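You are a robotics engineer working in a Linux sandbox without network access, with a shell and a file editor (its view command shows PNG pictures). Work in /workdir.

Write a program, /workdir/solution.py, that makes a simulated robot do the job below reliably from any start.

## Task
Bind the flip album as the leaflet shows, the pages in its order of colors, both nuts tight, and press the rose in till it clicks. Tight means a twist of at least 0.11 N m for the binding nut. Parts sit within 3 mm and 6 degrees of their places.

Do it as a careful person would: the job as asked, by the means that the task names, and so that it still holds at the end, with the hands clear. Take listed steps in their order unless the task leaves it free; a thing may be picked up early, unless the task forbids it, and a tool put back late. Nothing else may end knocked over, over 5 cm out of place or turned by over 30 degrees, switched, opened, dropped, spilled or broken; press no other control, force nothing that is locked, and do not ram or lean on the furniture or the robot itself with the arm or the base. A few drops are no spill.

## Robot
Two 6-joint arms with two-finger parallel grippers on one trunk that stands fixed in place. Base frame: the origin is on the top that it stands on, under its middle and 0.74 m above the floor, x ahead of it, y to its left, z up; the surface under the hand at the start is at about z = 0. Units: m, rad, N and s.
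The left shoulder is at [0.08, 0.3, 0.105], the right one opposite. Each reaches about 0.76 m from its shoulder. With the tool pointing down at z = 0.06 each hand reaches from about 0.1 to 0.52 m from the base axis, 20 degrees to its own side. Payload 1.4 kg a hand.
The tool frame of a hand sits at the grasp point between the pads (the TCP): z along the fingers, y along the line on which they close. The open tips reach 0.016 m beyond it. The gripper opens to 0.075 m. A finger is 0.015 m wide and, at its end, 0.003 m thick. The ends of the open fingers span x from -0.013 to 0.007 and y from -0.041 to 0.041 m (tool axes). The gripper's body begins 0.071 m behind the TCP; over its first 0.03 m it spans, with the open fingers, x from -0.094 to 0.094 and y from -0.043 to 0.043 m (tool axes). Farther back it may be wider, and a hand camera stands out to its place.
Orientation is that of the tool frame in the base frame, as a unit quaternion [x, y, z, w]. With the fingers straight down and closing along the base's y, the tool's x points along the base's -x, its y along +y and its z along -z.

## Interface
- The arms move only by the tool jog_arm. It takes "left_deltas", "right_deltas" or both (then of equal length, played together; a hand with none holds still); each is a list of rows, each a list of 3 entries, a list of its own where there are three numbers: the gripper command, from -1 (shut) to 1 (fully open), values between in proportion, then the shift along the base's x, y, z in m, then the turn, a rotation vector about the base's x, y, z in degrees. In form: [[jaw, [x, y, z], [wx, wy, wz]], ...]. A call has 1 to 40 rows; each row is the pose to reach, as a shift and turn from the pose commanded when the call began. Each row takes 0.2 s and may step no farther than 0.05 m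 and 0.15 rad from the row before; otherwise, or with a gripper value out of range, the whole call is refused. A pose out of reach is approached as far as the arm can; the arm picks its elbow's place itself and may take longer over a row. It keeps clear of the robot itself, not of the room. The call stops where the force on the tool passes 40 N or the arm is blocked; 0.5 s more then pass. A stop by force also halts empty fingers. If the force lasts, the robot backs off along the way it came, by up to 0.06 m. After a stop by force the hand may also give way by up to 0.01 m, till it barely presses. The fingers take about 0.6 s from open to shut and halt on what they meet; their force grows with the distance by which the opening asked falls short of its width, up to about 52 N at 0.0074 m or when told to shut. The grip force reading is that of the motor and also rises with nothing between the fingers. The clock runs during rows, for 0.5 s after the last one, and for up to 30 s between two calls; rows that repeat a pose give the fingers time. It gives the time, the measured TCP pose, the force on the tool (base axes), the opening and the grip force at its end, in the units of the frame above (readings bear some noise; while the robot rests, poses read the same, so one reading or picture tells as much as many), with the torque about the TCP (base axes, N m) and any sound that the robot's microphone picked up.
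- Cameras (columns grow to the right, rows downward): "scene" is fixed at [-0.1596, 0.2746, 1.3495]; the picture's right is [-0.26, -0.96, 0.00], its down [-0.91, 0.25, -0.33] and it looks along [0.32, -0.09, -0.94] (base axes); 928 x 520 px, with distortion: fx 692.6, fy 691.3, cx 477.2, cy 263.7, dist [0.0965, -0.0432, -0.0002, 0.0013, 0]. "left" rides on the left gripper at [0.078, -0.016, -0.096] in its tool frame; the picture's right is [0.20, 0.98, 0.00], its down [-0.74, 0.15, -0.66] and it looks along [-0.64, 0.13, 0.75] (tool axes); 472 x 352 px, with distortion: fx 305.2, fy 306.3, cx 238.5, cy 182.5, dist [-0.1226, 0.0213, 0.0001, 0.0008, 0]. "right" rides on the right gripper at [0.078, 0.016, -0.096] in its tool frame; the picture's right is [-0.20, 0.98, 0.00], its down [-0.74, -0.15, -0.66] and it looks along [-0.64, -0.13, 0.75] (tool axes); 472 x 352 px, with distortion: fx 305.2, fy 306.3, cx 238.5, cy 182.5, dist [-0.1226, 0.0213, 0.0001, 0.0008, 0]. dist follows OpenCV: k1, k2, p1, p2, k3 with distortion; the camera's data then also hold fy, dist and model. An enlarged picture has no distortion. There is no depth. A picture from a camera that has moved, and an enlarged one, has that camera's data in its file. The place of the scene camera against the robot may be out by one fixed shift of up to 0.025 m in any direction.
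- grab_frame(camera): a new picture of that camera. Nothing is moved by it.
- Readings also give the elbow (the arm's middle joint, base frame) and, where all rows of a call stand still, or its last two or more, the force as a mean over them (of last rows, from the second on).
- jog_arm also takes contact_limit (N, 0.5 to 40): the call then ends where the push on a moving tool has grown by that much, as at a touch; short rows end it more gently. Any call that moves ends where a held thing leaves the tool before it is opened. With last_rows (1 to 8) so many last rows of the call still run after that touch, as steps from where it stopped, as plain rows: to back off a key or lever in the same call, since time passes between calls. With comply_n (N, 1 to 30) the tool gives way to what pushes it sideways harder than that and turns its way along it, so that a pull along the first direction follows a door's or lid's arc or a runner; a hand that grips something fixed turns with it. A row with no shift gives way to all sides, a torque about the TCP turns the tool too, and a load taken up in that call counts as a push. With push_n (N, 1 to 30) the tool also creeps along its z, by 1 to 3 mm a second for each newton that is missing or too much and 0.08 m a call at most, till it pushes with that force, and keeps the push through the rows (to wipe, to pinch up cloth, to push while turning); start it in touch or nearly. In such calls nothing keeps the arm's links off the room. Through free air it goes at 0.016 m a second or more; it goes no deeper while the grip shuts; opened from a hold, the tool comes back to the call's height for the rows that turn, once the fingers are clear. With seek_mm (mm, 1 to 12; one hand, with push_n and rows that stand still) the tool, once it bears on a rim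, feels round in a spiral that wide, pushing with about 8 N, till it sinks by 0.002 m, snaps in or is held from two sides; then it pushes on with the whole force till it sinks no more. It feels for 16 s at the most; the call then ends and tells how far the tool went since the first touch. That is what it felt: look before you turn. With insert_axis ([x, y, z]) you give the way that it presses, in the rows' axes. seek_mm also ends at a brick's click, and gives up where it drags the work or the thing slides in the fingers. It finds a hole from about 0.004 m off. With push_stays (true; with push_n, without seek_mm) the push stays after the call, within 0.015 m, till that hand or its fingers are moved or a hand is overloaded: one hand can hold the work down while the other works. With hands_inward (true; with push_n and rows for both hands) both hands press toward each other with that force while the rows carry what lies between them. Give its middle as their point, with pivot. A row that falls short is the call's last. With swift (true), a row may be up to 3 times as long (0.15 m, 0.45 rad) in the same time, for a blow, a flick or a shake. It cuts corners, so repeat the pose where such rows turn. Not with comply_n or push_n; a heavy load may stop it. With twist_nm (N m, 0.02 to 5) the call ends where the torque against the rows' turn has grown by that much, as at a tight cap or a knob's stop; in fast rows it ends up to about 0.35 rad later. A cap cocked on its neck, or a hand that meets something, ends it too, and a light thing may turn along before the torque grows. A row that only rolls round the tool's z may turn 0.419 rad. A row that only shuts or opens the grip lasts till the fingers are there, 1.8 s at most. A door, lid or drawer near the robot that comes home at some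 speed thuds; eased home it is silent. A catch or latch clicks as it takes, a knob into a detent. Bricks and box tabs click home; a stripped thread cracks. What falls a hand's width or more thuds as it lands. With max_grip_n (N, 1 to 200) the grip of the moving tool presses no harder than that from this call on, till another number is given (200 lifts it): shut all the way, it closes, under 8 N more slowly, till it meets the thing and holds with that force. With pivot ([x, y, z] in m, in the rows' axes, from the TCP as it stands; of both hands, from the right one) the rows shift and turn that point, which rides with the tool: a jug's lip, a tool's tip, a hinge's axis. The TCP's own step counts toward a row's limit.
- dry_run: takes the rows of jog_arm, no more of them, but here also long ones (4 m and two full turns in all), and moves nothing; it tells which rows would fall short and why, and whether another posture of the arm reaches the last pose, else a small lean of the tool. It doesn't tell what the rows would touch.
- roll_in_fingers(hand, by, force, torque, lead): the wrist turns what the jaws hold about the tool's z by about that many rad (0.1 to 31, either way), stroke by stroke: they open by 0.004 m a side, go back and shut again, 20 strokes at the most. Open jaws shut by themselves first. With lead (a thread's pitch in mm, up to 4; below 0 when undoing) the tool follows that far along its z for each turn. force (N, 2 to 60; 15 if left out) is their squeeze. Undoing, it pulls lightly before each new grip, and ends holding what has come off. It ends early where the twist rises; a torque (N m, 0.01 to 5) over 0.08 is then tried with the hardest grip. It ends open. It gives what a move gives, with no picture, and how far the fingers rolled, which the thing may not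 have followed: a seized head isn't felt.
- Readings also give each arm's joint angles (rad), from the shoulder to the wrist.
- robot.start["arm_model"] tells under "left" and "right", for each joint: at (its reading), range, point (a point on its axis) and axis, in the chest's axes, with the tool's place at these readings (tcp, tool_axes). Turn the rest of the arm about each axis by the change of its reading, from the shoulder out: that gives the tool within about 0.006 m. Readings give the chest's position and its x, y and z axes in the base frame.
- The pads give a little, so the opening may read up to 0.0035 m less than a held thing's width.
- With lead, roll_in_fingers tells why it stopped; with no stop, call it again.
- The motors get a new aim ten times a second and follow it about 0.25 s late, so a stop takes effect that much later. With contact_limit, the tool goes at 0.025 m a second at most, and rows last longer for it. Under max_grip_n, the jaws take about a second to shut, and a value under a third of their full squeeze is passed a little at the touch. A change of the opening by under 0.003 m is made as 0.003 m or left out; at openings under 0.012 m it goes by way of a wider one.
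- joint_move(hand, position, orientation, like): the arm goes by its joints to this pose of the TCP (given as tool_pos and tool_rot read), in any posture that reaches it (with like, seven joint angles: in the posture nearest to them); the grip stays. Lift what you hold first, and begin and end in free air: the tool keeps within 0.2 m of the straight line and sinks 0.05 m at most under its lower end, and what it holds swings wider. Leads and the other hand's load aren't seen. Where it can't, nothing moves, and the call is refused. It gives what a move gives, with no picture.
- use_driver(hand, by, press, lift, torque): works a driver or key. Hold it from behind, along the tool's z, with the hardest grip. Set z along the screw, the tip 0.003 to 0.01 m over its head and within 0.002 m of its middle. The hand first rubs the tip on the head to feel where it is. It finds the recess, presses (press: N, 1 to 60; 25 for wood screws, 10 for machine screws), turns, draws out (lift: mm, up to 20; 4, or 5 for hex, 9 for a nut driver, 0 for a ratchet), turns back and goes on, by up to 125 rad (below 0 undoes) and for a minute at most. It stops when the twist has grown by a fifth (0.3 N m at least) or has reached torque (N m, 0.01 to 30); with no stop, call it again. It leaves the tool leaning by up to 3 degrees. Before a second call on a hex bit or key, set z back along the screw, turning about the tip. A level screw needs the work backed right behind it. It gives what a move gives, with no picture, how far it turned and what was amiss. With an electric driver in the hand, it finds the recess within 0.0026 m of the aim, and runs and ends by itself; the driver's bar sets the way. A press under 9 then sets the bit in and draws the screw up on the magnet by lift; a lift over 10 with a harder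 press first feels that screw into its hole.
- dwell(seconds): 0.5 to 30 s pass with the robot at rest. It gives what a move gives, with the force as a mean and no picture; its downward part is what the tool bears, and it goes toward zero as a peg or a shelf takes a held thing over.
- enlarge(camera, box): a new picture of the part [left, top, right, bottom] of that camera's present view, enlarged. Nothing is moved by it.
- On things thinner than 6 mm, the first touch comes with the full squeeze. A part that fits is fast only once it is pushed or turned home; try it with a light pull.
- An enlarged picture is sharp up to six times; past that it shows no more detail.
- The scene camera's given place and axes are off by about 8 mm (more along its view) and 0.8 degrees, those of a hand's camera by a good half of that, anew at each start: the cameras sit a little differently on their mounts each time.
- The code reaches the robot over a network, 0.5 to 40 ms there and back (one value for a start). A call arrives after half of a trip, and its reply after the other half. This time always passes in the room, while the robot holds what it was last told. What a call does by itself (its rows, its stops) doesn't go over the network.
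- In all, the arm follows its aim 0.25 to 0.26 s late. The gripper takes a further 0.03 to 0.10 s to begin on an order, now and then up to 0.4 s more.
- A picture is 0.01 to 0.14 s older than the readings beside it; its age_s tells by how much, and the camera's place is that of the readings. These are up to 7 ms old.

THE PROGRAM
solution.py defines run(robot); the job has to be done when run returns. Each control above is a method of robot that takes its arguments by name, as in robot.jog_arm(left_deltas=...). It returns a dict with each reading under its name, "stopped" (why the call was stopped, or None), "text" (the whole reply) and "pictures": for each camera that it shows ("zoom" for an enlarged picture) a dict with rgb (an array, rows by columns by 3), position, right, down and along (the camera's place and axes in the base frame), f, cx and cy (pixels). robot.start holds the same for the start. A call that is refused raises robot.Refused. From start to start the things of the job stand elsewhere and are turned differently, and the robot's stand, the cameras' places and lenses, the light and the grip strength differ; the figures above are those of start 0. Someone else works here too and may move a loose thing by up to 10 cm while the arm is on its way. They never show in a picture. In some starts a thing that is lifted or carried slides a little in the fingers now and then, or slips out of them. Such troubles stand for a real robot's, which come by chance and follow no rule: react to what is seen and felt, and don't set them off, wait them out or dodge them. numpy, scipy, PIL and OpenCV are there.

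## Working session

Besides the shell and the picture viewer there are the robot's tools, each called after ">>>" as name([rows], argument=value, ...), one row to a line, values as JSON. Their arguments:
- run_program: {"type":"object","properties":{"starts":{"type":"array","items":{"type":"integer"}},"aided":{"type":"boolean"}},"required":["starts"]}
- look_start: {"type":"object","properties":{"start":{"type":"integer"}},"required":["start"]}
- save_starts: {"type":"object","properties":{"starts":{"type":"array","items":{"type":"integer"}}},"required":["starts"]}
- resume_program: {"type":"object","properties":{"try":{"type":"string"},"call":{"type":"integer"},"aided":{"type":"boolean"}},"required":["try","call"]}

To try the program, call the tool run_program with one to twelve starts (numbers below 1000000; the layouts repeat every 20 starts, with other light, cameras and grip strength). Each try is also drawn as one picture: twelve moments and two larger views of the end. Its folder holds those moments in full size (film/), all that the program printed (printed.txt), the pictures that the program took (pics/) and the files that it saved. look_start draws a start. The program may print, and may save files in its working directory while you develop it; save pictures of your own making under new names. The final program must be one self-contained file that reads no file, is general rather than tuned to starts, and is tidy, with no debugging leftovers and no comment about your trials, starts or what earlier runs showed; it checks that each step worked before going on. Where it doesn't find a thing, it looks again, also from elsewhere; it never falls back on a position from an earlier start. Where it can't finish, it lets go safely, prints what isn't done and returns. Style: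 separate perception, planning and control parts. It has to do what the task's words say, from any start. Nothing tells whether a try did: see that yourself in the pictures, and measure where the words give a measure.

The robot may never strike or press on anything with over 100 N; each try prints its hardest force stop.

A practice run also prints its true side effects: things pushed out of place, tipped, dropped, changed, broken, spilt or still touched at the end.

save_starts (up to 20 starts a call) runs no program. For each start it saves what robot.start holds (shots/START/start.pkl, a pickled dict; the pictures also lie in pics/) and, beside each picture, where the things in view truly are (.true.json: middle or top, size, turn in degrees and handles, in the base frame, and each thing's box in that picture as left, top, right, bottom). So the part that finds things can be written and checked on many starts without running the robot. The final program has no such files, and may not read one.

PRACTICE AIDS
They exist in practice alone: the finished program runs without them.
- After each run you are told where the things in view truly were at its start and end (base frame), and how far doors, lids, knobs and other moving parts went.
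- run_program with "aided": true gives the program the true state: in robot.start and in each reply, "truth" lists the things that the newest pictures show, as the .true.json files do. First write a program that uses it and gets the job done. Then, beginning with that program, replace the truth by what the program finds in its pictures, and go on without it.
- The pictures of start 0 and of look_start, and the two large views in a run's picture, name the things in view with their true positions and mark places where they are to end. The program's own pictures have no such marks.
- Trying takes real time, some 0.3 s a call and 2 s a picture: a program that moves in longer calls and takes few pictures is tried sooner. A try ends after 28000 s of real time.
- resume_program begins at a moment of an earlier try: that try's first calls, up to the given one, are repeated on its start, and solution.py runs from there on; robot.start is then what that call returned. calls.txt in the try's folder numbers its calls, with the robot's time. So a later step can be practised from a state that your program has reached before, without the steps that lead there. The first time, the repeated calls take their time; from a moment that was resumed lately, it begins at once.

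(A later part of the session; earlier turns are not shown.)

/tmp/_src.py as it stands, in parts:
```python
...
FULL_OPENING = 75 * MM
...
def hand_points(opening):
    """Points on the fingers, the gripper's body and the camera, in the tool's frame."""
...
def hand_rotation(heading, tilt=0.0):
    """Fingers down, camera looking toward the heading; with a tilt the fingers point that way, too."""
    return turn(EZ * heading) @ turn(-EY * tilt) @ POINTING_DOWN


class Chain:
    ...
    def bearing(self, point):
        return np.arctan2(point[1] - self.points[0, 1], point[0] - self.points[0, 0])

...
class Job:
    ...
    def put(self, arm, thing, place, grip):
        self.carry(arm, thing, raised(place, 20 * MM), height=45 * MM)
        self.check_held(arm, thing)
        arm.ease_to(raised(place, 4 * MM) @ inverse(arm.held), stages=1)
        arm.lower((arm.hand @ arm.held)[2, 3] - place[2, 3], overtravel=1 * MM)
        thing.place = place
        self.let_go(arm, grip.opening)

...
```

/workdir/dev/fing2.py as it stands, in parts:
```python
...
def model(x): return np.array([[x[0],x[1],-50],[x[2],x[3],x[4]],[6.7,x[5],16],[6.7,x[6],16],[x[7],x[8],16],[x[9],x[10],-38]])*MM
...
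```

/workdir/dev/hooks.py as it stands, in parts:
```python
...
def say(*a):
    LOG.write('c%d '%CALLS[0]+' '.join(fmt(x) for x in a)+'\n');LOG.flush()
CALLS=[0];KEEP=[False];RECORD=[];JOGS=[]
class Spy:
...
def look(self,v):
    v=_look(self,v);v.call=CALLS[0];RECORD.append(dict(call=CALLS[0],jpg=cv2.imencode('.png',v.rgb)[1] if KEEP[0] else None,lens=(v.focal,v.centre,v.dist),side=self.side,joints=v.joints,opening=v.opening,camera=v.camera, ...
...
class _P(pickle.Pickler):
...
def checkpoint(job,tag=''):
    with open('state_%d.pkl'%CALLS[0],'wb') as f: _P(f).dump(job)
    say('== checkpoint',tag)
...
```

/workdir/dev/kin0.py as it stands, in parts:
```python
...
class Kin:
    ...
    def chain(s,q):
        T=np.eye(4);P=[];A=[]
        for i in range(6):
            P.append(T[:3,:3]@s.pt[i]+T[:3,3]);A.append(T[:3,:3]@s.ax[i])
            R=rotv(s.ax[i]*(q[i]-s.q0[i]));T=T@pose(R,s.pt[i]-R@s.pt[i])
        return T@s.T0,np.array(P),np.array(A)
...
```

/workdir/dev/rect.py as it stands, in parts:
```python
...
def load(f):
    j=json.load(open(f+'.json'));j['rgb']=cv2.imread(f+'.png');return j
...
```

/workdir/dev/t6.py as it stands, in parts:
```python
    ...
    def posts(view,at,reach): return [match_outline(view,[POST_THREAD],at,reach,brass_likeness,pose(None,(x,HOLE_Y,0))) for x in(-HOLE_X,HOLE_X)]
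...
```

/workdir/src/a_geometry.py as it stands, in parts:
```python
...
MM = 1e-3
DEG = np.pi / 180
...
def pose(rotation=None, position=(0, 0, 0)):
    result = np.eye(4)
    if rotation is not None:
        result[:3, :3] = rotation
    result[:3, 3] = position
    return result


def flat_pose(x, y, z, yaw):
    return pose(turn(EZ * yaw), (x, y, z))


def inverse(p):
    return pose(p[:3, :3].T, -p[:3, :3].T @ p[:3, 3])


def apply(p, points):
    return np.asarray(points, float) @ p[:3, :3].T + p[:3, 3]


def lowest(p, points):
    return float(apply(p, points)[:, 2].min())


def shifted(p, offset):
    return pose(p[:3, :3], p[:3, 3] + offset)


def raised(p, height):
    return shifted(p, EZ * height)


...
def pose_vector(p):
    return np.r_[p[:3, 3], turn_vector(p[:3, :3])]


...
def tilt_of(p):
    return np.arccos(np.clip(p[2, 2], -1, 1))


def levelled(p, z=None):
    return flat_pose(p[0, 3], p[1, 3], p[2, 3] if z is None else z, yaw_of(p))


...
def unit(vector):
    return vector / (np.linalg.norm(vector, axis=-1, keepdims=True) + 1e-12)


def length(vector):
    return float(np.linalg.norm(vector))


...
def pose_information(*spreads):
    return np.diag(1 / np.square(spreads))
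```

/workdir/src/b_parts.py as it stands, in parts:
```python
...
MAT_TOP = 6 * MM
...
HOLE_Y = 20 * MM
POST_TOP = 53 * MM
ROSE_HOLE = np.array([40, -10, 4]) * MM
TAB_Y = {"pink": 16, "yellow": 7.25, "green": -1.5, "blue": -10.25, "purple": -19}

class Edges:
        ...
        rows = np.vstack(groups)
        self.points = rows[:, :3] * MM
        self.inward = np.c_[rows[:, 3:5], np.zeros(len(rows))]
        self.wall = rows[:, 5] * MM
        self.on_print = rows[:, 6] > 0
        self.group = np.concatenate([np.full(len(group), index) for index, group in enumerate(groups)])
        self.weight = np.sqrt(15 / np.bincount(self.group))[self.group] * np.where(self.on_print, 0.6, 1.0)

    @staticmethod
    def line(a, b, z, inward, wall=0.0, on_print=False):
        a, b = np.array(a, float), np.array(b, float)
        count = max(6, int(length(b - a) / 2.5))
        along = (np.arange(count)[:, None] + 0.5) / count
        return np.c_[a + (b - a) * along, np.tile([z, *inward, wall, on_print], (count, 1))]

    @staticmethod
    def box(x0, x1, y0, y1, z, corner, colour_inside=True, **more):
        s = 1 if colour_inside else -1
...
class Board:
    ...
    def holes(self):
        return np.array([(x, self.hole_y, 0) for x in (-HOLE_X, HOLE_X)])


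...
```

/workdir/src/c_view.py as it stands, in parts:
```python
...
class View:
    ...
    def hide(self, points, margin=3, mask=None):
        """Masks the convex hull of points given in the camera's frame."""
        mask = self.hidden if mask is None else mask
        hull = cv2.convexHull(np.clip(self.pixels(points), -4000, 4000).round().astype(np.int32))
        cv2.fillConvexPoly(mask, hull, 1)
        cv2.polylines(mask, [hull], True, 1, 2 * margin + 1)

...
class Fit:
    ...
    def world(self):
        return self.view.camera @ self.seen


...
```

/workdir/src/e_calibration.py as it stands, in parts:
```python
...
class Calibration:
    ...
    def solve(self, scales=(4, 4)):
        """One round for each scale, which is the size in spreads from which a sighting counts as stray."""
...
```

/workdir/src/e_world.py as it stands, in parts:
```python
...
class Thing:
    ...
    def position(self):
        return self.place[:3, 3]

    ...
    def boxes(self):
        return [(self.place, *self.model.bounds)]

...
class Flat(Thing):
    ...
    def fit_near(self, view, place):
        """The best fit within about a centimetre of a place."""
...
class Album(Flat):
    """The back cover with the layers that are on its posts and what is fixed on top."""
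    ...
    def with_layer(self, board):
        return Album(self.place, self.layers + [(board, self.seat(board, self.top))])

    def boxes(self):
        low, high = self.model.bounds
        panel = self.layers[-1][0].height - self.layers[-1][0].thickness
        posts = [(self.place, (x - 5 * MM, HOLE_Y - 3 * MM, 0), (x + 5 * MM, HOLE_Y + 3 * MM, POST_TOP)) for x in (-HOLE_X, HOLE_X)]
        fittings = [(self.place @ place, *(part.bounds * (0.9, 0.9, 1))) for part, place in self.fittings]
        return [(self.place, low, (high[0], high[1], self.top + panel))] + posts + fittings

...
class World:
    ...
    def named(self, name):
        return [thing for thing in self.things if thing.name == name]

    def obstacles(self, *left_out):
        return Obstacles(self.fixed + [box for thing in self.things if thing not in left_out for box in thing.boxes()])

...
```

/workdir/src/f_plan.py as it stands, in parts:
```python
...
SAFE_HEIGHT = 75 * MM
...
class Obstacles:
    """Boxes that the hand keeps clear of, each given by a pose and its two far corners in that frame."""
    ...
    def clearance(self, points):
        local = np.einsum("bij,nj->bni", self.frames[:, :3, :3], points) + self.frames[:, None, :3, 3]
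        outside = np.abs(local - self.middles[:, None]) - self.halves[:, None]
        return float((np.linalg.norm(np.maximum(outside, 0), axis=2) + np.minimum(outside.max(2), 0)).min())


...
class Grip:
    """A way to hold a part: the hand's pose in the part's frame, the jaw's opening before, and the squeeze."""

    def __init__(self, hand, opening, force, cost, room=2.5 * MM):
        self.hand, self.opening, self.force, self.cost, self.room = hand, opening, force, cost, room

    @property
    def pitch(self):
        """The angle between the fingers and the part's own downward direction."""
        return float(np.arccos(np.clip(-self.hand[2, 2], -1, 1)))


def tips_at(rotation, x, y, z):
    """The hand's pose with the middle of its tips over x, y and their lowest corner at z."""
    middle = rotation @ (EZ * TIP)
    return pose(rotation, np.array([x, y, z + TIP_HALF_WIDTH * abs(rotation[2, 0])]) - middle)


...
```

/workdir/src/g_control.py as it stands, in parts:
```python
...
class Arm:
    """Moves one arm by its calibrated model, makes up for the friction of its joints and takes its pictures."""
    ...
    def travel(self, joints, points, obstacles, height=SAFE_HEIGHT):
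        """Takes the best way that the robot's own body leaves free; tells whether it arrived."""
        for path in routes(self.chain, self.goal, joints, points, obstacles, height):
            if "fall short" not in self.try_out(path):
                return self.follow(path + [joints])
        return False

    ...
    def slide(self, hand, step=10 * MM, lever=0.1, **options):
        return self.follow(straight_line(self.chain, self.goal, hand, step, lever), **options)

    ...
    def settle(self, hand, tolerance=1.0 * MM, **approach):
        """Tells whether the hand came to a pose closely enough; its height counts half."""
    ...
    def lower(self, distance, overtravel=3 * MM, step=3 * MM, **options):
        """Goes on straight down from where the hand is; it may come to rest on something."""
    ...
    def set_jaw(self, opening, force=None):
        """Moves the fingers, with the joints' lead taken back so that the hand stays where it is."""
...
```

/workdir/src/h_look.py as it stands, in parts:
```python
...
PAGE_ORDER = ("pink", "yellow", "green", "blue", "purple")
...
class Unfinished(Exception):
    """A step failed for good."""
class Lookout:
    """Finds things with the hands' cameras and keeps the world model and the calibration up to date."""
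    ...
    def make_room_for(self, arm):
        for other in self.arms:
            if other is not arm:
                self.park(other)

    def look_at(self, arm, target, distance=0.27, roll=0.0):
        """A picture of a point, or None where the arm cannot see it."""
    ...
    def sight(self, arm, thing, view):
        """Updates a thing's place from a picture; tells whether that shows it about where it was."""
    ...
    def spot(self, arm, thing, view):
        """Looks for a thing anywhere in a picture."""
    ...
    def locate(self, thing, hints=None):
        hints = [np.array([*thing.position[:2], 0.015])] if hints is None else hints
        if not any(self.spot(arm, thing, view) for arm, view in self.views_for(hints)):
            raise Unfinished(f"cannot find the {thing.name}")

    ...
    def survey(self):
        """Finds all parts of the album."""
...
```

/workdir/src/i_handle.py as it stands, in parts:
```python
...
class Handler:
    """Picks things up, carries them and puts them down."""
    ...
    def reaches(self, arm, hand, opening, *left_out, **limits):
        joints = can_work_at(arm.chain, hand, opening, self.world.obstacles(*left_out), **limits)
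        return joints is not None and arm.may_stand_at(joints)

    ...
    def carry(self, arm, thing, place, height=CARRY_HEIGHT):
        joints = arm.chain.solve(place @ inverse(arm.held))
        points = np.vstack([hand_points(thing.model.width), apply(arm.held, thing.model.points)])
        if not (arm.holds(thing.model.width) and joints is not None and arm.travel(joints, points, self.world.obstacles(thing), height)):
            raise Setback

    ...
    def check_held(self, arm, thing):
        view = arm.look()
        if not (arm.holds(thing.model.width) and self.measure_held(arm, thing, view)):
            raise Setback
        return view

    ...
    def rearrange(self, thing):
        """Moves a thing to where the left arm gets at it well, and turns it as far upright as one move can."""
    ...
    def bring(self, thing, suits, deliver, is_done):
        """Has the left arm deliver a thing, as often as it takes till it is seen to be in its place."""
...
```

```bash
cd /workdir && cat old/h_job.py; cat dev/hooks.py dev/m1.py dev/build.sh dev/show.py dev/load.py
```

```text
# ----------------------------------------------------------------------------------------------- the job

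PAGE_ORDER = ("pink", "yellow", "green", "blue", "purple")
LAYERS = [name for page in PAGE_ORDER for name in ("spacer", page)] + ["front"]
# Where each arm looks first: radius, bearing and roll of the hand in degrees.
SURVEY = {"left": [(0.40, -15, 0), (0.50, -42, 0), (0.40, -58, 0), (0.34, -55, -70), (0.25, -48, 0), (0.17, -45, 0),
                   (0.25, -10, 0), (0.30, 5, 70), (0.40, 25, 0), (0.18, 50, 0), (0.38, 55, 0)],
          "right": [(0.44, -2, 0), (0.42, 18, 0), (0.45, 42, 0), (0.36, 58, 50), (0.36, 48, -60), (0.24, 45, 0),
                    (0.20, 100, 0), (0.22, 5, 0)]}
POSTS_PRIOR = pose_information(1.5 * MM, 1.5 * MM, 0.4 * MM, 0.1 * DEG, 0.1 * DEG, 0.4 * DEG)
HELD_PRIOR = pose_information(4 * MM, 0.7 * MM, 3 * MM, 2 * DEG, 8 * DEG, 1.5 * DEG)


class Unfinished(Exception):
    """A step failed for good."""


class Slipped(Exception):
    """The part is no longer in the hand."""


class AlbumMoved(Exception):
    """The posts are not where they were last seen."""


class Job:
    def __init__(self, robot):
        self.left, self.right = Arm(robot, "left"), Arm(robot, "right")
        self.calibration = Calibration([self.left, self.right])
        self.world = World()
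        self.album, self.site = None, None

    # Looking

    def look_at(self, arm, target, distance=0.27, roll=0.0):
        points, obstacles = hand_points(FULL_OPENING), self.world.obstacles()
        height = min(SAFE_HEIGHT, distance - 0.15)
        joints = viewpoint(arm.chain, arm.mount, target, distance, roll, points, obstacles, height)
        if joints is None:
            return None
        self.make_room_for(arm)
        arm.jaw = FULL_OPENING
        arm.travel(joints, points, obstacles)
        return arm.look()

    def park(self, arm):
        if not arm.parked:
            arm.jaw = FULL_OPENING
            arm.travel(arm.chain.rest, hand_points(FULL_OPENING), self.world.obstacles())
            arm.parked = True

    def make_room_for(self, arm):
        self.park(self.right if arm is self.left else self.left)

    def views_round(self, centre):
        """Takes pictures of a place, then of its surroundings, then of the whole table."""
        ring = [centre + turn(EZ * angle * DEG) @ EX * 0.09 for angle in (180, 60, -60, 0, 120, -120)]
        for target, roll in [(centre, 0), (centre, 55), (centre, -55)] + [(point, 0) for point in ring]:
            for arm in sorted((self.left, self.right), key=lambda arm: arm.chain.radius(target)):
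                view = self.look_at(arm, target, 0.25, roll * DEG)
                if view is not None:
                    yield arm, view
                    break
        for arm in (self.left, self.right):
            for radius, bearing, roll in SURVEY[arm.side]:
                view = self.look_at(arm, arm.chain.around(radius, bearing * DEG, 0.01), roll=roll * DEG)
                if view is not None:
                    yield arm, view

    def spot(self, thing, view):
        """Looks for a thing anywhere in a picture; its twins are left aside."""
        twins = [other for other in self.world.named(thing.model.name) if other is not thing]
        places = [view.camera @ seen for seen in thing.find(view)]
        places = [place for place in places if all(length(place[:3, 3] - twin.position) > 12 * MM for twin in twins)]
        if places:
            thing.place = min(places, key=lambda place: length(place[:3, 3] - thing.position))
            say("spotted", thing.model.name, thing.position, turn_vector(thing.place[:3, :3]) / DEG)
        return bool(places)

    def locate(self, thing):
        centre = np.array([*thing.position[:2], 0.012])
        if not any(self.spot(thing, view) for _, view in self.views_round(centre)):
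            raise Unfinished(f"cannot find the {thing.model.name}")

    def survey(self):
        views = {}
        for arm in (self.left, self.right):
            looks = [self.look_at(arm, arm.chain.around(radius, bearing * DEG, 0.01), roll=roll * DEG)
                     for radius, bearing, roll in SURVEY[arm.side]]
            views[arm] = [view for view in looks if view is not None]
            arm.mount = inverse(locate_mount(views[arm], arm.given_mount).seen)
            for view in views[arm]:
                arm.update(view)
        for arm in views:
            for view in views[arm]:
                for fit in find_boards(view, PAGE_ORDER + ("front",), slack=3):
                    if fit.extent > 0.55:
                        self.calibration.add(arm, fit, REST_TOP, reach=0.1)
        self.calibration.solve((300, 100, 30, 10, 5))
        self.calibration.clear()
        fits = [(arm, fit) for arm in views for view in views[arm] for fit in find_boards(view, BOARDS)]
        for arm, fit in fits:
            if fit.model.name != "back":
                self.calibration.add(arm, fit, REST_TOP, reach=15 * MM)
        self.calibration.solve((10, 4, 4))
        for _, fit in sorted(fits, key=lambda entry: entry[1].spread):
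            self.take_note(fit)
        self.world.fixed.append(leaflet_box(sorted(self.world.named("spacer"), key=lambda thing: thing.position[1])[2].place))
        self.site = self.album_site()

    def take_note(self, fit):
        board, known = fit.model, self.world.named(fit.model.name)
        if len(known) >= max(1, LAYERS.count(board.name)) or any(length(thing.position - fit.world[:3, 3]) < 15 * MM for thing in known):
            return
        if board.name == "back":
            self.album = Album(fit.world)
            self.world.things.append(self.album)
            return
        self.world.things.append(Thing(board, fit.world))
        if abs(fit.world[2, 3] - REST_TOP) < 4 * MM:
            self.world.fixed += rest_boxes(board, levelled(fit.world, REST_TOP))

    def sight(self, arm, thing, view):
        """Updates a thing's place from a picture; tells whether the picture shows it."""
        fit = thing.fit(view, inverse(view.camera) @ thing.place, (8, 5, 3, 2), information=lying_prior(1))
        say("sight", thing.model.name, fit.share, fit.count, pose_vector(inverse(thing.place) @ fit.world), fit.world[2, 3] * 1e3, tilt_of(fit.world) / DEG)
        if not thing.is_clear(fit):
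            return False
        thing.place = fit.world
        for level in (MAT_TOP, REST_TOP):
            if isinstance(thing.model, Board) and abs(thing.position[2] - level) < 2 * MM and tilt_of(thing.place) < 1.3 * DEG:
                mark = self.calibration.add(arm, fit, level)
                self.calibration.solve((4,))
                thing.place = mark.place
        return True

    # Picking and putting

    def pick(self, arm, thing, suits):
        """Takes a thing with a grip that suits what comes next, and lifts it a little."""
        for _ in range(6):
            obstacles = self.world.obstacles(thing)
            grip = choose_grip(arm.chain, board_grips(thing.model, thing.place), thing.place, obstacles, suits)
            if grip is None:
                raise Unfinished(f"no way to take hold of the {thing.model.name}")
            hand = thing.place @ grip.hand
            above = raised(hand, 70 * MM if thing is self.album else 45 * MM)
            arm.jaw = grip.opening
            arm.travel(arm.chain.nearest(above, arm.chain.solve(hand), lever=0.02)[0], hand_points(grip.opening), self.world.obstacles())
            before = thing.place
            view = arm.look()
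            if not self.sight(arm, thing, view):
                if not self.spot(thing, view):
                    self.locate(thing)
                continue
            if gap_between(before, thing.place) > 8 * MM:
                continue
            hand = thing.place @ grip.hand
            arm.settle(raised(hand, 12 * MM), 1.5 * MM, stages=1)
            arm.lower(arm.hand[2, 3] - hand[2, 3], overtravel=1.5 * MM)
            say("settled", pose_vector(inverse(hand) @ arm.hand))
            arm.set_jaw(0, grip.force)
            say("grip", thing.model.name, grip.cost, arm.opening, arm.reply[arm.side + "_grip_force"], pose_vector(inverse(hand) @ arm.hand))
            self.calibration.disturb()
            arm.held = inverse(arm.hand) @ thing.place
            arm.held[1, 3] = inverse(grip.hand)[1, 3]
            if abs(arm.opening - grip.width + 1.5 * MM) < 3 * MM and self.measure_held(arm, thing, arm.look()):
                say("   lying", (arm.hand @ arm.held)[2, 3] * 1e3, turn_vector((arm.hand @ arm.held)[:3, :3].T @ levelled(arm.hand @ arm.held)[:3, :3]) / DEG)
                if not arm.slide(raised(hand, 15 * MM), step=5 * MM):
                    raise Slipped
                return grip
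            self.let_go(arm, grip.opening)
        raise Unfinished(f"could not pick up the {thing.model.name}")

    def move(self, arm, thing, suits, deliver):
        """Picks a thing up and delivers it; what slips out is looked for and taken again."""
        for _ in range(6):
            try:
                return deliver(self.pick(arm, thing, suits))
            except Slipped:
                thing.place = arm.hand @ arm.held
                say("SLIPPED", thing.model.name, thing.position)
                self.let_go(arm, min(arm.opening + 20 * MM, FULL_OPENING))
                self.locate(thing)
        raise Unfinished(f"the {thing.model.name} keeps slipping")

    def let_go(self, arm, opening, rise=20 * MM):
        arm.set_jaw(opening)
        arm.slide(raised(arm.hand, rise), step=6 * MM, lever=0.03)

    def carry(self, arm, thing, place, height=SAFE_HEIGHT):
        joints = arm.chain.solve(place @ inverse(arm.held))
        if joints is None:
            raise Unfinished(f"cannot bring the {thing.model.name} to its place")
        points = np.vstack([hand_points(FULL_OPENING), apply(arm.held, thing.points())])
        if not arm.travel(joints, points, self.world.obstacles(thing), height):
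            raise Slipped

    def measure_held(self, arm, thing, view):
        """Updates how a thing sits in the fingers; tells whether the picture shows it there."""
        for reaches in ((5, 3, 2), (16, 12, 8, 5, 3, 2)):
            fit = thing.fit(view, inverse(arm.mount) @ arm.held, reaches, information=HELD_PRIOR)
            say("held", fit.share, fit.count, pose_vector(inverse(arm.held) @ arm.mount @ fit.seen))
            if fit.share > 0.65 and fit.count > 35 and fit.spread < 1.2 * MM:
                arm.held = arm.mount @ fit.seen
                return True
        return False

    def check_held(self, arm, thing):
        view = arm.look()
        if not self.measure_held(arm, thing, view):
            raise Slipped
        return view

    def put(self, arm, thing, place, grip):
        self.carry(arm, thing, raised(place, 20 * MM), height=45 * MM)
        self.check_held(arm, thing)
        arm.ease_to(raised(place, 4 * MM) @ inverse(arm.held), stages=1)
        arm.lower((arm.hand @ arm.held)[2, 3] - place[2, 3], overtravel=1 * MM)
        thing.place = place
        self.let_go(arm, grip.opening)

    # The album

    def album_site(self):
        """On the mat between the page rests, with the spine away from the left arm."""
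        pages = np.mean([thing.position for thing in self.world.things if thing.model.name in PAGE_ORDER + ("front",)], 0)
        spacers = np.mean([thing.position for thing in self.world.named("spacer")], 0)
        site = pages + unit(pages - spacers) * 68 * MM
        return flat_pose(site[0], site[1], MAT_TOP, self.left.chain.bearing(site) - np.pi / 2)

    def reaches(self, arm, place, grip, *left_out, lift=15 * MM):
        return can_work_at(arm.chain, place @ grip.hand, grip.opening, self.world.obstacles(*left_out), lift) is not None

    def set_up_album(self):
        arm = self.left
        self.move(arm, self.album, lambda grip: self.reaches(arm, self.site, grip, self.album),
                  lambda grip: self.put(arm, self.album, self.site, grip))
        self.sight(arm, self.album, self.view_album())

    def view_album(self):
        arm = self.left
        hand = levelled(self.album.place) @ pose(hand_rotation(0), np.array([-28, 0, 85]) * MM)
        arm.slide(raised(arm.hand, max(hand[2, 3] - arm.hand[2, 3], 0)), lever=0.03)
        arm.jaw = FULL_OPENING
        arm.travel(arm.chain.solve(hand), hand_points(FULL_OPENING), self.world.obstacles(self.album), height=0.07)
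        return arm.look()

    def seat_for(self, thing, grip):
        """How a board held with a grip is to lie in the album's frame, or None where the arm cannot do that."""
        seat = self.album.seat(thing.model, 0)
        for way in [seat, seat @ flat_pose(0, 0, 0, np.pi)] if thing.model.name == "spacer" else [seat]:
            place = raised(self.album.place @ way, self.album.top)
            if self.reaches(self.left, place, grip, self.album, thing, lift=POST_TOP + 14 * MM - self.album.top):
                return way
        return None

    def check_posts(self, arm, thing, view):
        """Corrects the album's place from what shows of it beside a held thing."""
        hidden = view.hidden.copy()
        view.hide(apply(inverse(arm.mount) @ arm.held, thing.points()), 4, hidden)
        fit = self.album.fit(view, inverse(view.camera) @ self.album.place, (5, 3, 2), hidden, information=POSTS_PRIOR)
        say("posts", fit.share, fit.count, pose_vector(inverse(self.album.place) @ fit.world))
        if fit.count < 9:
            raise AlbumMoved
        self.album.place = fit.world

    def thread(self, arm, thing, grip):
        """Brings a held board onto the posts and lets it go just above its place."""
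        album, board, seat = self.album, thing.model, self.seat_for(thing, grip)

        def over(z, y=0.0):
            return album.place @ shifted(seat, (0, y, z))

        def hole_offsets():
            return apply(inverse(over(POST_TOP)) @ arm.hand @ arm.held, board.holes()) - board.holes()

        self.carry(arm, thing, over(POST_TOP + 12 * MM, -45 * MM))
        for _ in range(5):
            self.check_posts(arm, thing, self.check_held(arm, thing))
            arm.settle(over(POST_TOP + 4 * MM) @ inverse(arm.held), 0.7 * MM, stages=1)
            say("   hover", hole_offsets().ravel() * 1e3)
            arm.lower(hole_offsets()[:, 2].max() + 7 * MM, overtravel=0)
            self.check_held(arm, thing)
            say("   in", hole_offsets().ravel() * 1e3)
            if hole_offsets()[:, 2].max() < -3.8 * MM:
                break
            arm.slide(raised(arm.hand, 20 * MM), step=5 * MM)
            arm.slide(over(POST_TOP + 12 * MM, -45 * MM) @ inverse(arm.held))
        else:
            raise Unfinished(f"the {board.name} does not go onto the posts")
        floor = album.position[2] + album.top + (4.5 if board.name == "spacer" else 0.5) * MM
        arm.lower(lowest(arm.hand, hand_points(grip.width)) - floor, overtravel=0, step=4 * MM)
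        say("   down", hole_offsets().ravel() * 1e3 + np.tile([0, 0, POST_TOP - album.top], 2) * 1e3)
        arm.set_jaw(grip.width + 10 * MM)

    def stack(self, thing):
        arm = self.left
        self.move(arm, thing, lambda grip: self.seat_for(thing, grip) is not None, lambda grip: self.thread(arm, thing, grip))
        self.album.add(thing.model)
        self.world.things.remove(thing)
        view = self.view_album()
        self.sight(arm, self.album, view)
        thing.place = self.album.place @ self.album.layers[-1][1]
        fit = thing.fit(view, inverse(view.camera) @ thing.place, (5, 3, 2), information=lying_prior(1))
        say("layer", fit.share, fit.count, pose_vector(inverse(thing.place) @ fit.world))

    def bind(self):
        self.survey()
        self.set_up_album()
        self.stack_all()

    def stack_all(self):
        for name in LAYERS[len(self.album.layers) - 1:]:
            checkpoint(self, name)
            self.stack(min(self.world.named(name), key=lambda thing: -thing.position[1]))
        checkpoint(self, "stacked")


import pickle, traceback, time, os
LOG=open('log.txt','w');PICS=[0]
def fmt(x):
    if isinstance(x,np.ndarray):
        if x.shape==(6,) and getattr(fmt,'pose',True) and np.abs(x[:3]).max()<.05: return '(%.1f %.1f %.1f | %.1f %.1f %.1f)'%(*x[:3]*1e3,*x[3:]/DEG)
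        return '['+' '.join('%.4g'%round(v,4 if np.abs(x).max()<.7 else 1) for v in x.ravel())+']'
    if isinstance(x,(float,np.floating)): return '%.4g'%x
    return str(x)
def say(*a):
    LOG.write('c%d '%CALLS[0]+' '.join(fmt(x) for x in a)+'\n');LOG.flush()
CALLS=[0];KEEP=[False];RECORD=[];JOGS=[]
class Spy:
    def __init__(s,robot): s._r=robot;s.start=robot.start;s.Refused=robot.Refused;s.truth={}
    def __getattr__(s,name):
        f=getattr(s._r,name)
        def g(**k):
            r=f(**k);CALLS[0]+=1
            if name=='dry_run': return r
            if name not in('grab_frame','enlarge'): JOGS.append((CALLS[0],name,k,{a:b for a,b in r.items() if a not in('pictures','truth','text')}))
            extra={a:b for a,b in r.items() if a not in s.start and a not in('taken','truth') and 'times;' not in a and 'allow' not in a and 'mean' not in a}
            if r['stopped'] or extra: say('!!',name,r['stopped'],str(extra)[:400])
            if 'truth' in r and r.get('pictures'): s.truth=r['truth']
            return r
        return g
_look=Arm.adopt
def look(self,v):
    v=_look(self,v);v.call=CALLS[0];RECORD.append(dict(call=CALLS[0],jpg=cv2.imencode('.png',v.rgb)[1] if KEEP[0] else None,lens=(v.focal,v.centre,v.dist),side=self.side,joints=v.joints,opening=v.opening,camera=v.camera,mount=self.mount,errors=self.chain.errors,held=self.held,fits=[],truth=self.robot.truth));v.record=RECORD[-1];return v
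Arm.adopt=look
_fit=Thing.fit
def fit(self,view,*a,**k):
    f=_fit(self,view,*a,**k);m=f.matches
    view.record['fits'].append(dict(name=type(self).__name__+':'+self.model.name,px=view.pixels(apply(f.seen,m.points)),good=f.good,expected=m.expected,seen=f.seen,start=a[0],share=f.share,hidden=None));return f
Thing.fit=fit
def guarded(robot,body):
    job=Job(Spy(robot))
    try: body(job)
    except Exception:
        t=traceback.format_exc();say(t);print(t[-300:])
    pickle.dump(RECORD,open('record.pkl','wb'));pickle.dump(({a:b for a,b in robot.start.items() if a not in('pictures','truth')},JOGS),open('jogs.pkl','wb'))
    return job
import sys,types,io,base64,zlib
_m=types.ModuleType('sol');sys.modules['sol']=_m
for _k,_v in list(globals().items()):
    if isinstance(_v,type) and _v.__module__ in('<run_path>','__main__','builtins') and _k[0].isupper():
        try: _v.__module__='sol';setattr(_m,_k,_v)
        except TypeError: pass
def _models():
    d=dict(BOARDS);d.update({k:globals()[k] for k in('NUT','ROSE') if k in globals()});return d
class _P(pickle.Pickler):
    def persistent_id(s,o):
        if isinstance(o,Spy): return 'robot'
        if isinstance(o,weakref.WeakSet): return 'weak'
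        if isinstance(o,(View,Fit)): return 'none'
        for k,v in _models().items():
            if o is v: return k
class _U(pickle.Unpickler):
    def persistent_load(s,k): return {'robot':s.spy,'weak':weakref.WeakSet(),'none':None,**_models()}[k]
def checkpoint(job,tag=''):
    with open('state_%d.pkl'%CALLS[0],'wb') as f: _P(f).dump(job)
    say('== checkpoint',tag)
def resumed(robot,path,body):
    spy=Spy(robot);u=_U(open(path,'rb'));u.spy=spy;job=u.load();CALLS[0]=int(path.split('_')[-1][:-4])
    try: body(job)
    except Exception:
        t=traceback.format_exc();say(t);print(t[-200:])
    pickle.dump(RECORD,open('record.pkl','wb'));pickle.dump(({a:b for a,b in robot.start.items() if a not in('pictures','truth')},JOGS),open('jogs.pkl','wb'))
    return job
def run(robot):
    guarded(robot,lambda job:job.bind())
#!/bin/bash
cd /workdir; if [ -z "$1" ]; then cat src/[a-z]_*.py > solution.py; else cat src/[a-y]_*.py dev/hooks.py $1 > solution.py; fi; python3 -m py_compile solution.py && wc -l solution.py
import sys,pickle,glob,cv2,os,numpy as np
sys.path.insert(0,'/workdir/dev')
from mont import mont
run=sys.argv[1];L=pickle.load(open(run+'/record.pkl','rb'));R={r['call']:r for r in L};ims=[];W=int(sys.argv[2])
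files=sorted([f for f in glob.glob(run+'/pics/*_left.png')+glob.glob(run+'/pics/*_right.png')],key=lambda f:int(os.path.basename(f).split('_')[0]))[-len(L):]
F_={r['call']:f for r,f in zip(L,files)}
for c in map(int,sys.argv[3:]):
    k=max(x for x in R if x<=c);r=R[k];f=F_[k]
    im=cv2.resize((255*(cv2.imread(f)/255.)**.8).astype(np.uint8),None,fx=2,fy=2,interpolation=cv2.INTER_CUBIC)
    for F in r['fits']:
        for p,g,e in zip(F['px'],F['good'],F['expected']):
            if e: cv2.circle(im,tuple(((p+.5)*2-.5).round().astype(int)),2 if W<700 else 1,(0,255,0) if g else (0,0,255),-1)
    cv2.putText(im,str(k),(4,30),0,1,(0,255,255),2);ims.append(im)
mont(ims,'/workdir/v/a.png',min(len(ims),max(1,1420//W)),W)
import glob, pickle, sys, os, json, time
sys.path.insert(0,'/workdir/dev')
from mont import mont
_src=''.join(open(f).read() for f in sorted(glob.glob('/workdir/src/[a-y]_*.py')))
open('/tmp/_src.py','w').write(_src)
exec(compile(_src,'/tmp/_src.py','exec'))
np.set_printoptions(suppress=True,linewidth=200,precision=2)
cv2.setNumThreads(1)
def draw(view,fits,z=2,gamma=1.0):
    im=cv2.resize((255*(view.rgb[...,::-1]/255.)**gamma).astype(np.uint8),None,fx=z,fy=z,interpolation=cv2.INTER_CUBIC)
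    for c in cv2.findContours(view.hidden,cv2.RETR_LIST,cv2.CHAIN_APPROX_SIMPLE)[0]: cv2.polylines(im,[c*z],True,(255,128,0),1)
    for f in fits:
        m=f.matches;P=view.pixels(apply(f.seen,m.points))
        for p,t,w,g,e in zip(P,m.targets,m.weights,f.good,m.expected):
            if e: cv2.circle(im,tuple((((t if g else p)+.5)*z-.5).round().astype(int)),1,(0,255,0) if g else (0,0,255),-1)
    return im
def truth_of(k):
    out=[]
    for f in sorted(glob.glob('/workdir/shots/%d/pics/*.true.json'%(k%20))):
        d=json.load(open(f));d=d if isinstance(d,list) else d['things']
        for t in d:
            if not any(t['name']==u['name'] and t['centre']==u['centre'] for u in out): out.append(t)
    return out
class Replay:
    def __init__(s,D): s.start=D['start'];s.pic=None
    def grab_frame(s,camera): return {'pictures':{camera:s.pic}}
def replay(run):
    D=pickle.load(open(run+'/out.pkl','rb'));rb=Replay(D);arms={s:Arm(rb,s) for s in('left','right')};views=[]
    for o in D['out']:
        a=arms[o['side']];a.note(o['last']);rb.pic=o['pic'];v=a.look();v.tag=o['tag'];v.arm=a;views.append(v)
    return D,arms,views
def calibrated(run):
    from cal1 import layout
    D,arms,views=replay(run);C=pickle.load(open(run+'/cal.pkl','rb'))
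    for s,a in arms.items():
        a.mount=C[s][0];a.chain.adopt(C[s][1])
        for v in views:
            if v.arm is a: a.update(v)
    if 'G' not in C:
        lay=dict(layout(D['truth']));F=[f for v in views[:10] for f in find_boards(v,['yellow','purple','green','front','blue'])]
        A=np.array([complex(*lay[f.model.name][:2,3]) for f in F]);B=np.array([complex(*f.world[:2,3]) for f in F]);z=((B-B.mean())*np.conj(A-A.mean())).sum();z/=abs(z);t=B.mean()-z*A.mean()
        C['G']=flat_pose(t.real,t.imag,0,np.angle(z));C['boards']=[(n,C['G']@W) for n,W in layout(D['truth'])];pickle.dump(C,open(run+'/cal.pkl','wb'))
    D['G']=C['G'];D['boards']=C['boards']
    return D,arms,views
def recorded(run,call):
    L=pickle.load(open(run+'/record.pkl','rb'))
    files=sorted(glob.glob(run+'/pics/*_left.png')+glob.glob(run+'/pics/*_right.png'),key=lambda f:int(os.path.basename(f).split('_')[0]))[-len(L):]
    r,f=[(r,f) for r,f in zip(L,files) if r['call']<=call][-1]
    pic=json.load(open(f[:-3]+'json'));pic['rgb']=cv2.imread(f)[...,::-1]
    v=View(pic,r['camera']);v.joints,v.opening=r['joints'],r['opening'];v.hide_fingers(r['mount']);v.rec=r
    return v
def kept(run):
    out=[]
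    for r in pickle.load(open(run+'/record.pkl','rb')):
        if r.get('jpg') is None: continue
        f,c,d=r['lens'];C=r['camera']
        v=View(dict(rgb=cv2.imdecode(r['jpg'],1),f=f[0],fy=f[1],cx=c[0],cy=c[1],dist=d,right=C[:3,0],down=C[:3,1],along=C[:3,2],position=C[:3,3]),C)
        v.joints,v.opening=r['joints'],r['opening'];v.hide_fingers(r['mount']);v.rec=r;out.append(v)
    return out
```

View /workdir/start0/pics/000_scene.png

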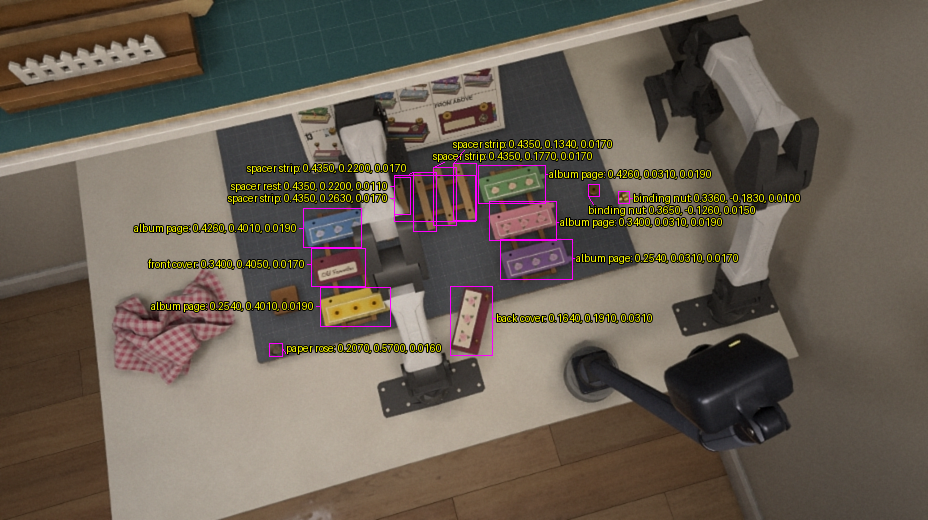

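```bash
cd /workdir && ls runs | tail -30 && ls v | head -50 && python3 - <<'E'
import json,glob
for f in sorted(glob.glob('shots/0/pics/*scene*.true.json')):
    d=json.load(open(f));d=d if isinstance(d,list) else d['things']
    for t in d: print({k:v for k,v in t.items() if k!='box'})
E
```

```text
009_start18
009_start2
009_start4
009_start5
009_start6
009_start9
010_start12
011_start12
012_start12
013_start12
014_start12
015_start12
016_start12
017_start3
018_start3
019_start3
019_start7
020_start20
020_start24
020_start26
020_start29
020_start34
020_start38
021_start40
021_start44
021_start46
021_start49
021_start54
021_start58
022_start58
a.png
b.png
m0.png
m1.png
m2.png
m3.png
m4.png
{'name': 'back cover', 'centre': [0.164, 0.191, 0.031], 'size': [0.13, 0.056, 0.053], 'yaw': 152.0, 'tilt': 4, 'foot_top_z': [0.0, 0.062]}
{'name': 'spacer strip', 'centre': [0.435, 0.306, 0.017], 'size': [0.13, 0.016, 0.004], 'yaw': 0.0, 'tilt': 0, 'foot_top_z': [0.015, 0.019]}
{'name': 'album page', 'centre': [0.34, 0.031, 0.019], 'size': [0.138, 0.056, 0.007], 'yaw': -90.0, 'tilt': 0, 'foot_top_z': [0.015, 0.022]}
{'name': 'spacer strip', 'centre': [0.435, 0.263, 0.017], 'size': [0.13, 0.016, 0.004], 'yaw': 0.0, 'tilt': 0, 'foot_top_z': [0.015, 0.019]}
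{'name': 'album page', 'centre': [0.254, 0.401, 0.019], 'size': [0.138, 0.056, 0.007], 'yaw': -90.0, 'tilt': 0, 'foot_top_z': [0.015, 0.022]}
{'name': 'spacer strip', 'centre': [0.435, 0.22, 0.017], 'size': [0.13, 0.016, 0.004], 'yaw': 0.0, 'tilt': 0, 'foot_top_z': [0.015, 0.019]}
{'name': 'album page', 'centre': [0.426, 0.031, 0.019], 'size': [0.138, 0.056, 0.007], 'yaw': -90.0, 'tilt': 0, 'foot_top_z': [0.015, 0.022]}
{'name': 'spacer strip', 'centre': [0.435, 0.177, 0.017], 'size': [0.13, 0.016, 0.004], 'yaw': 0.0, 'tilt': 0, 'foot_top_z': [0.015, 0.019]}
{'name': 'album page', 'centre': [0.426, 0.401, 0.019], 'size': [0.138, 0.056, 0.007], 'yaw': -90.0, 'tilt': 0, 'foot_top_z': [0.015, 0.022]}
{'name': 'spacer strip', 'centre': [0.435, 0.134, 0.017], 'size': [0.13, 0.016, 0.004], 'yaw': 0.0, 'tilt': 0, 'foot_top_z': [0.015, 0.019]}
{'name': 'album page', 'centre': [0.254, 0.031, 0.017], 'size': [0.138, 0.056, 0.003], 'yaw': -90.0, 'tilt': 0, 'foot_top_z': [0.015, 0.018]}
{'name': 'front cover', 'centre': [0.34, 0.405, 0.017], 'size': [0.13, 0.056, 0.004], 'yaw': -90.0, 'tilt': 0, 'foot_top_z': [0.015, 0.019]}
{'name': 'binding nut', 'centre': [0.365, -0.126, 0.015], 'size': [0.022, 0.022, 0.018], 'yaw': -45.0, 'tilt': 0, 'foot_top_z': [0.006, 0.024]}
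{'name': 'binding nut', 'centre': [0.336, -0.183, 0.01], 'size': [0.022, 0.022, 0.018], 'yaw': 19.0, 'tilt': 72, 'foot_top_z': [-0.007, 0.028]}
{'name': 'paper rose', 'centre': [0.207, 0.57, 0.016], 'size': [0.022, 0.022, 0.019], 'yaw': 97.0, 'tilt': 0, 'foot_top_z': [0.006, 0.025]}
{'name': 'spacer rest', 'centre': [0.435, 0.22, 0.011], 'size': [0.2, 0.07, 0.009], 'yaw': -90.0, 'tilt': 0, 'foot_top_z': [0.006, 0.015]}
```

```bash
cd /workdir && cat >> src/f_plan.py <<'E'
def album_site(world, chain):
    """On the mat between the page rests, with the spine away from the arm."""
    pages = np.mean([thing.position for thing in world.things if thing.name in PAGE_ORDER + ("front",)], 0)
    spacers = np.mean([thing.position for thing in world.named("spacer")], 0)
    site = pages + unit(pages - spacers) * 68 * MM
    return flat_pose(site[0], site[1], MAT_TOP, chain.bearing(site) - np.pi / 2)


E
python3 - <<'E'
import re
s=open('/workdir/src/h_look.py').read()
a='''PAGE_ORDER = ("pink", "yellow", "green", "blue", "purple")
LAYERS = [name for page in PAGE_ORDER for name in ("spacer", page)] + ["front"]
'''
s=s.replace(a,'');open('/workdir/src/h_look.py','w').write(s)
s=open('/workdir/src/b_parts.py').read()
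s=s.replace('TAB_Y = {"pink": 16',a+'TAB_Y = {"pink": 16');open('/workdir/src/b_parts.py','w').write(s)
E
cat > src/j_stack.py <<'E'
# ----------------------------------------------------------------------------------------------- the job

POSTS_PRIOR = pose_information(1.5 * MM, 1.5 * MM, 0.4 * MM, 0.1 * DEG, 0.1 * DEG, 0.4 * DEG)


class Stacker:
    """Sets the back cover up on the mat and threads the boards onto its posts."""

    def __init__(self, lookout):
        self.lookout, self.world, self.arm = lookout, lookout.world, lookout.arms[0]
        self.album = self.world.named("back")[0]
        self.site = album_site(self.world, self.arm.chain)
        self.handler = Handler(lookout, self.site[:3, 3])

    def clear_the_way(self):
        """Takes small parts off the boards and off the album's site."""
        boards = Obstacles(Album(self.site).boxes() + [box for thing in self.world.things if isinstance(thing, Flat) for box in thing.boxes()])
        for thing in self.world.things:
            for _ in range(3):
                if isinstance(thing, Round) and boards.clearance(thing.position[None]) < 22 * MM:
                    self.handler.rearrange(thing)
                    self.lookout.locate(thing)
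                    thing.lost = False

    def view_album(self):
        """A picture from just above the album, along its spine."""
        arm, album = self.arm, self.album
        hand = levelled(album.place) @ pose(hand_rotation(0), (-28 * MM, 0, album.height + 32 * MM))
        joints = arm.chain.solve(hand)
        self.lookout.make_room_for(arm)
        if arm.hand[2, 3] < hand[2, 3] - 2 * MM:
            arm.slide(raised(arm.hand, hand[2, 3] - arm.hand[2, 3]), lever=0.03)
        arm.jaw = FULL_OPENING
        if joints is not None and arm.travel(joints, hand_points(FULL_OPENING), self.world.obstacles(album), height=0.07):
            return arm.look()
        return self.lookout.look_at(arm, album.position) or arm.look()

    def find_album(self):
        for _ in range(4):
            view = self.view_album()
            if self.lookout.sight(self.arm, self.album, view):
                return view
            if not self.lookout.spot(self.arm, self.album, view):
                self.lookout.locate(self.album)
        raise Unfinished("cannot make out how the album lies")

    def is_at_site(self):
        offset = pose_vector(inverse(self.site) @ self.album.place)
        return (length(offset[:2]) < 30 * MM and abs(offset[2]) < 2.5 * MM
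                and length(offset[3:5]) < 2 * DEG and abs(offset[5]) < 20 * DEG)

    def set_up(self):
        """Brings the album to its site unless it lies there."""
        def suits(grip):
            return self.handler.reaches(self.arm, self.site @ grip.hand, grip.opening, self.album)

        def is_done():
            self.find_album()
            return self.is_at_site()

        if not self.is_at_site():
            self.handler.bring(self.album, suits, lambda grip: self.handler.put(self.arm, self.album, self.site, grip), is_done)

    def seat_for(self, thing, grip):
        """How a board held with a grip is to lie in the album's frame, or None where the arm cannot do that."""
        album, seat = self.album, self.album.seat(thing.model, 0)
        for way in [seat, seat @ flat_pose(0, 0, 0, np.pi)] if thing.name == "spacer" else [seat]:
            hand = raised(album.place @ way, album.top) @ grip.hand
            if self.handler.reaches(self.arm, hand, grip.opening, album, thing, lift=POST_TOP + 14 * MM - album.top):
                return way
        return None

    def check_posts(self, thing, view):
        """Corrects the album's place from what shows of it beside a held thing."""
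        hidden = view.hidden.copy()
        view.hide(apply(inverse(self.arm.mount) @ self.arm.held, thing.model.points), 4, hidden)
        fit = self.album.fit(view, inverse(view.camera) @ self.album.place, (5, 3, 2), hidden, information=POSTS_PRIOR)
        say("posts", fit.share, fit.count, pose_vector(inverse(self.album.place) @ fit.world))
        if fit.count < 9 or fit.share < 0.45:
            raise Setback
        self.album.place = fit.world

    def thread(self, thing, grip):
        """Brings a held board onto the posts and lets it go just above its place."""
        arm, album, board, seat = self.arm, self.album, thing.model, self.seat_for(thing, grip)

        def over(z, y=0.0):
            return album.place @ shifted(seat, (0, y, z))

        def hole_heights():
            return apply(inverse(over(POST_TOP)) @ arm.hand @ arm.held, board.holes())[:, 2]

        def offs():
            return (apply(inverse(over(POST_TOP)) @ arm.hand @ arm.held, board.holes()) - board.holes()).ravel() * 1e3

        self.handler.carry(arm, thing, over(POST_TOP + 12 * MM, -45 * MM), SAFE_HEIGHT)
        for _ in range(5):
            self.check_posts(thing, self.handler.check_held(arm, thing))
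            arm.settle(over(POST_TOP + 4 * MM) @ inverse(arm.held), 0.7 * MM, stages=1)
            say("   hover", offs())
            arm.lower(hole_heights().max() + 7 * MM, overtravel=0)
            self.handler.check_held(arm, thing)
            say("   in", offs())
            if hole_heights().max() < -3.8 * MM:
                break
            say("MISSED", thing.name)
            arm.slide(raised(arm.hand, 20 * MM), step=5 * MM)
            arm.slide(over(POST_TOP + 12 * MM, -45 * MM) @ inverse(arm.held))
        else:
            raise Setback
        floor = album.position[2] + album.top + (4.5 if board.name == "spacer" else 0.5) * MM
        arm.lower(lowest(arm.hand, hand_points(board.width)) - floor, overtravel=0, step=4 * MM)
        say("   down", offs() + np.tile([0, 0, POST_TOP - album.top], 2) * 1e3)
        arm.set_jaw(board.width + 10 * MM)
        thing.place, arm.held = over(album.top), None

    def press_down(self, height):
        """Presses on the spine with the shut fingers, between the posts."""
        arm = self.arm
        hand = self.album.place @ tips_at(hand_rotation(0), -8 * MM, HOLE_Y, height)
        arm.set_jaw(0)
        arm.settle(raised(hand, POST_TOP + 8 * MM - height), 1.5 * MM, stages=1)
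        arm.lower(arm.hand[2, 3] - hand[2, 3], overtravel=3 * MM, step=4 * MM)

    def is_stacked(self, thing):
        """Looks at the album; tells whether the board lies flat on it with the posts through its holes."""
        arm, album = self.arm, self.album
        if length((thing.position - album.position)[:2]) > 70 * MM:
            self.find_album()
            self.set_up()
            return False
        for _ in range(3):
            view, stacked = self.view_album(), album.with_layer(thing.model)
            if self.lookout.sight(arm, stacked, view) or self.lookout.spot(arm, stacked, view):
                album.place = stacked.place
            seat = album.place @ stacked.layers[-1][1]
            fit = thing.fit_near(view, seat)
            offsets = apply(inverse(seat) @ fit.world, thing.model.holes()) - thing.model.holes()
            say("layer", thing.name, fit.share, fit.count, offsets.ravel() * 1e3, tilt_of(fit.world) / DEG)
            if fit.share < 0.6 or np.abs(offsets[:, :2]).max() > 3 * MM:
                break
            if np.abs(offsets[:, 2]).max() < 2.5 * MM:
                return True
            say("PRESS", thing.name)
            self.press_down(stacked.top)
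        thing.lost = True
        return False

    def stack(self, thing):
        self.set_up()
        self.handler.bring(thing, lambda grip: self.seat_for(thing, grip) is not None,
                           lambda grip: self.thread(thing, grip), lambda: self.is_stacked(thing))
        self.album.layers = self.album.with_layer(thing.model).layers
        self.world.things.remove(thing)

    def stack_all(self):
        for name in LAYERS[len(self.album.layers) - 1:]:
            checkpoint(name)
            self.stack(max(self.world.named(name), key=lambda thing: thing.position[1]))
        checkpoint("stacked")


E
python3 - <<'E'
s=open('/workdir/src/e_world.py').read()
s=s.replace('''    @staticmethod
    def seat(board, z):''','''    @property
    def height(self):
        return max([POST_TOP] + [place[2, 3] + part.top for part, place in self.fittings])

    @staticmethod
    def seat(board, z):''')
open('/workdir/src/e_world.py','w').write(s)
s=open('/workdir/dev/hooks.py').read()
s=s.replace('''    job=Job(Spy(robot))
''','''    job=JOB[0]=Job(Spy(robot))
''').replace('CALLS=[0];','JOB=[None];CALLS=[0];').replace('''def checkpoint(job,tag=''):
    with open('state_%d.pkl'%CALLS[0],'wb') as f: _P(f).dump(job)''','''def checkpoint(tag=''):
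    with open('state_%d.pkl'%CALLS[0],'wb') as f: _P(f).dump(JOB[0])''').replace('job=u.load();','job=JOB[0]=u.load();')
open('/workdir/dev/hooks.py','w').write(s)
E
cat > src/y_job.py <<'E'
class Job:
    def __init__(self, robot):
        self.arms = [Arm(robot, "left"), Arm(robot, "right")]
        self.lookout = Lookout(self.arms, World())

    def bind(self):
        self.lookout.survey()
        self.stacker = Stacker(self.lookout)
        checkpoint("surveyed")
        self.stacker.clear_the_way()
        self.stacker.stack_all()


E
dev/build.sh dev/m1.py; ls runs/019_start3/pics | head -20; cat dev/m2.py dev/m3.py
```

```text
2116 solution.py
000_left.json
000_left.png
000_right.json
000_right.png
000_scene.json
000_scene.png
002_left.json
002_left.png
004_left.json
004_left.png
007_left.json
007_left.png
009_left.json
009_left.png
012_left.json
012_left.png
014_left.json
014_left.png
016_left.json
016_left.png
def body(job):
    job.survey();checkpoint(job,'survey');job.set_up_album();checkpoint(job,'album')
    arm=job.left;out=[]
    seat=job.album.place
    for dx,dy,z,tilt in((-25,0,75,0),(-25,25,75,0),(-25,-25,75,0),(-75,20,45,35)):
        arm.slide(raised(arm.hand,0.03),lever=.03)
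        hand=seat@pose(hand_rotation(0,tilt*DEG),np.array([dx,dy,z+8])*MM)
        arm.ease_to(hand);v=arm.look();o=dict(cam=v.camera,pic=None,zoom=[],rep=v.reported,rgb=v.rgb,focal=v.focal,centre=v.centre,dist=v.dist)
        for x in(-HOLE_X,HOLE_X):
            c=v.project(apply(seat,np.array([x,HOLE_Y,0.047])));b=[int(c[0]-36),int(c[1]-27),int(c[0]+36),int(c[1]+27)]
            try: o['zoom'].append((b,arm.robot.enlarge(camera='left',box=b)['pictures']['zoom']))
            except Exception as e: say(str(e))
        out.append(o)
    pickle.dump((seat,out),open('out.pkl','wb'))
def run(robot): guarded(robot,body)
def body(job):
    job.survey();job.set_up_album()
    for name in LAYERS[:4]: job.stack(min(job.world.named(name), key=lambda thing: -thing.position[1]))
def run(robot): guarded(robot,body)
```

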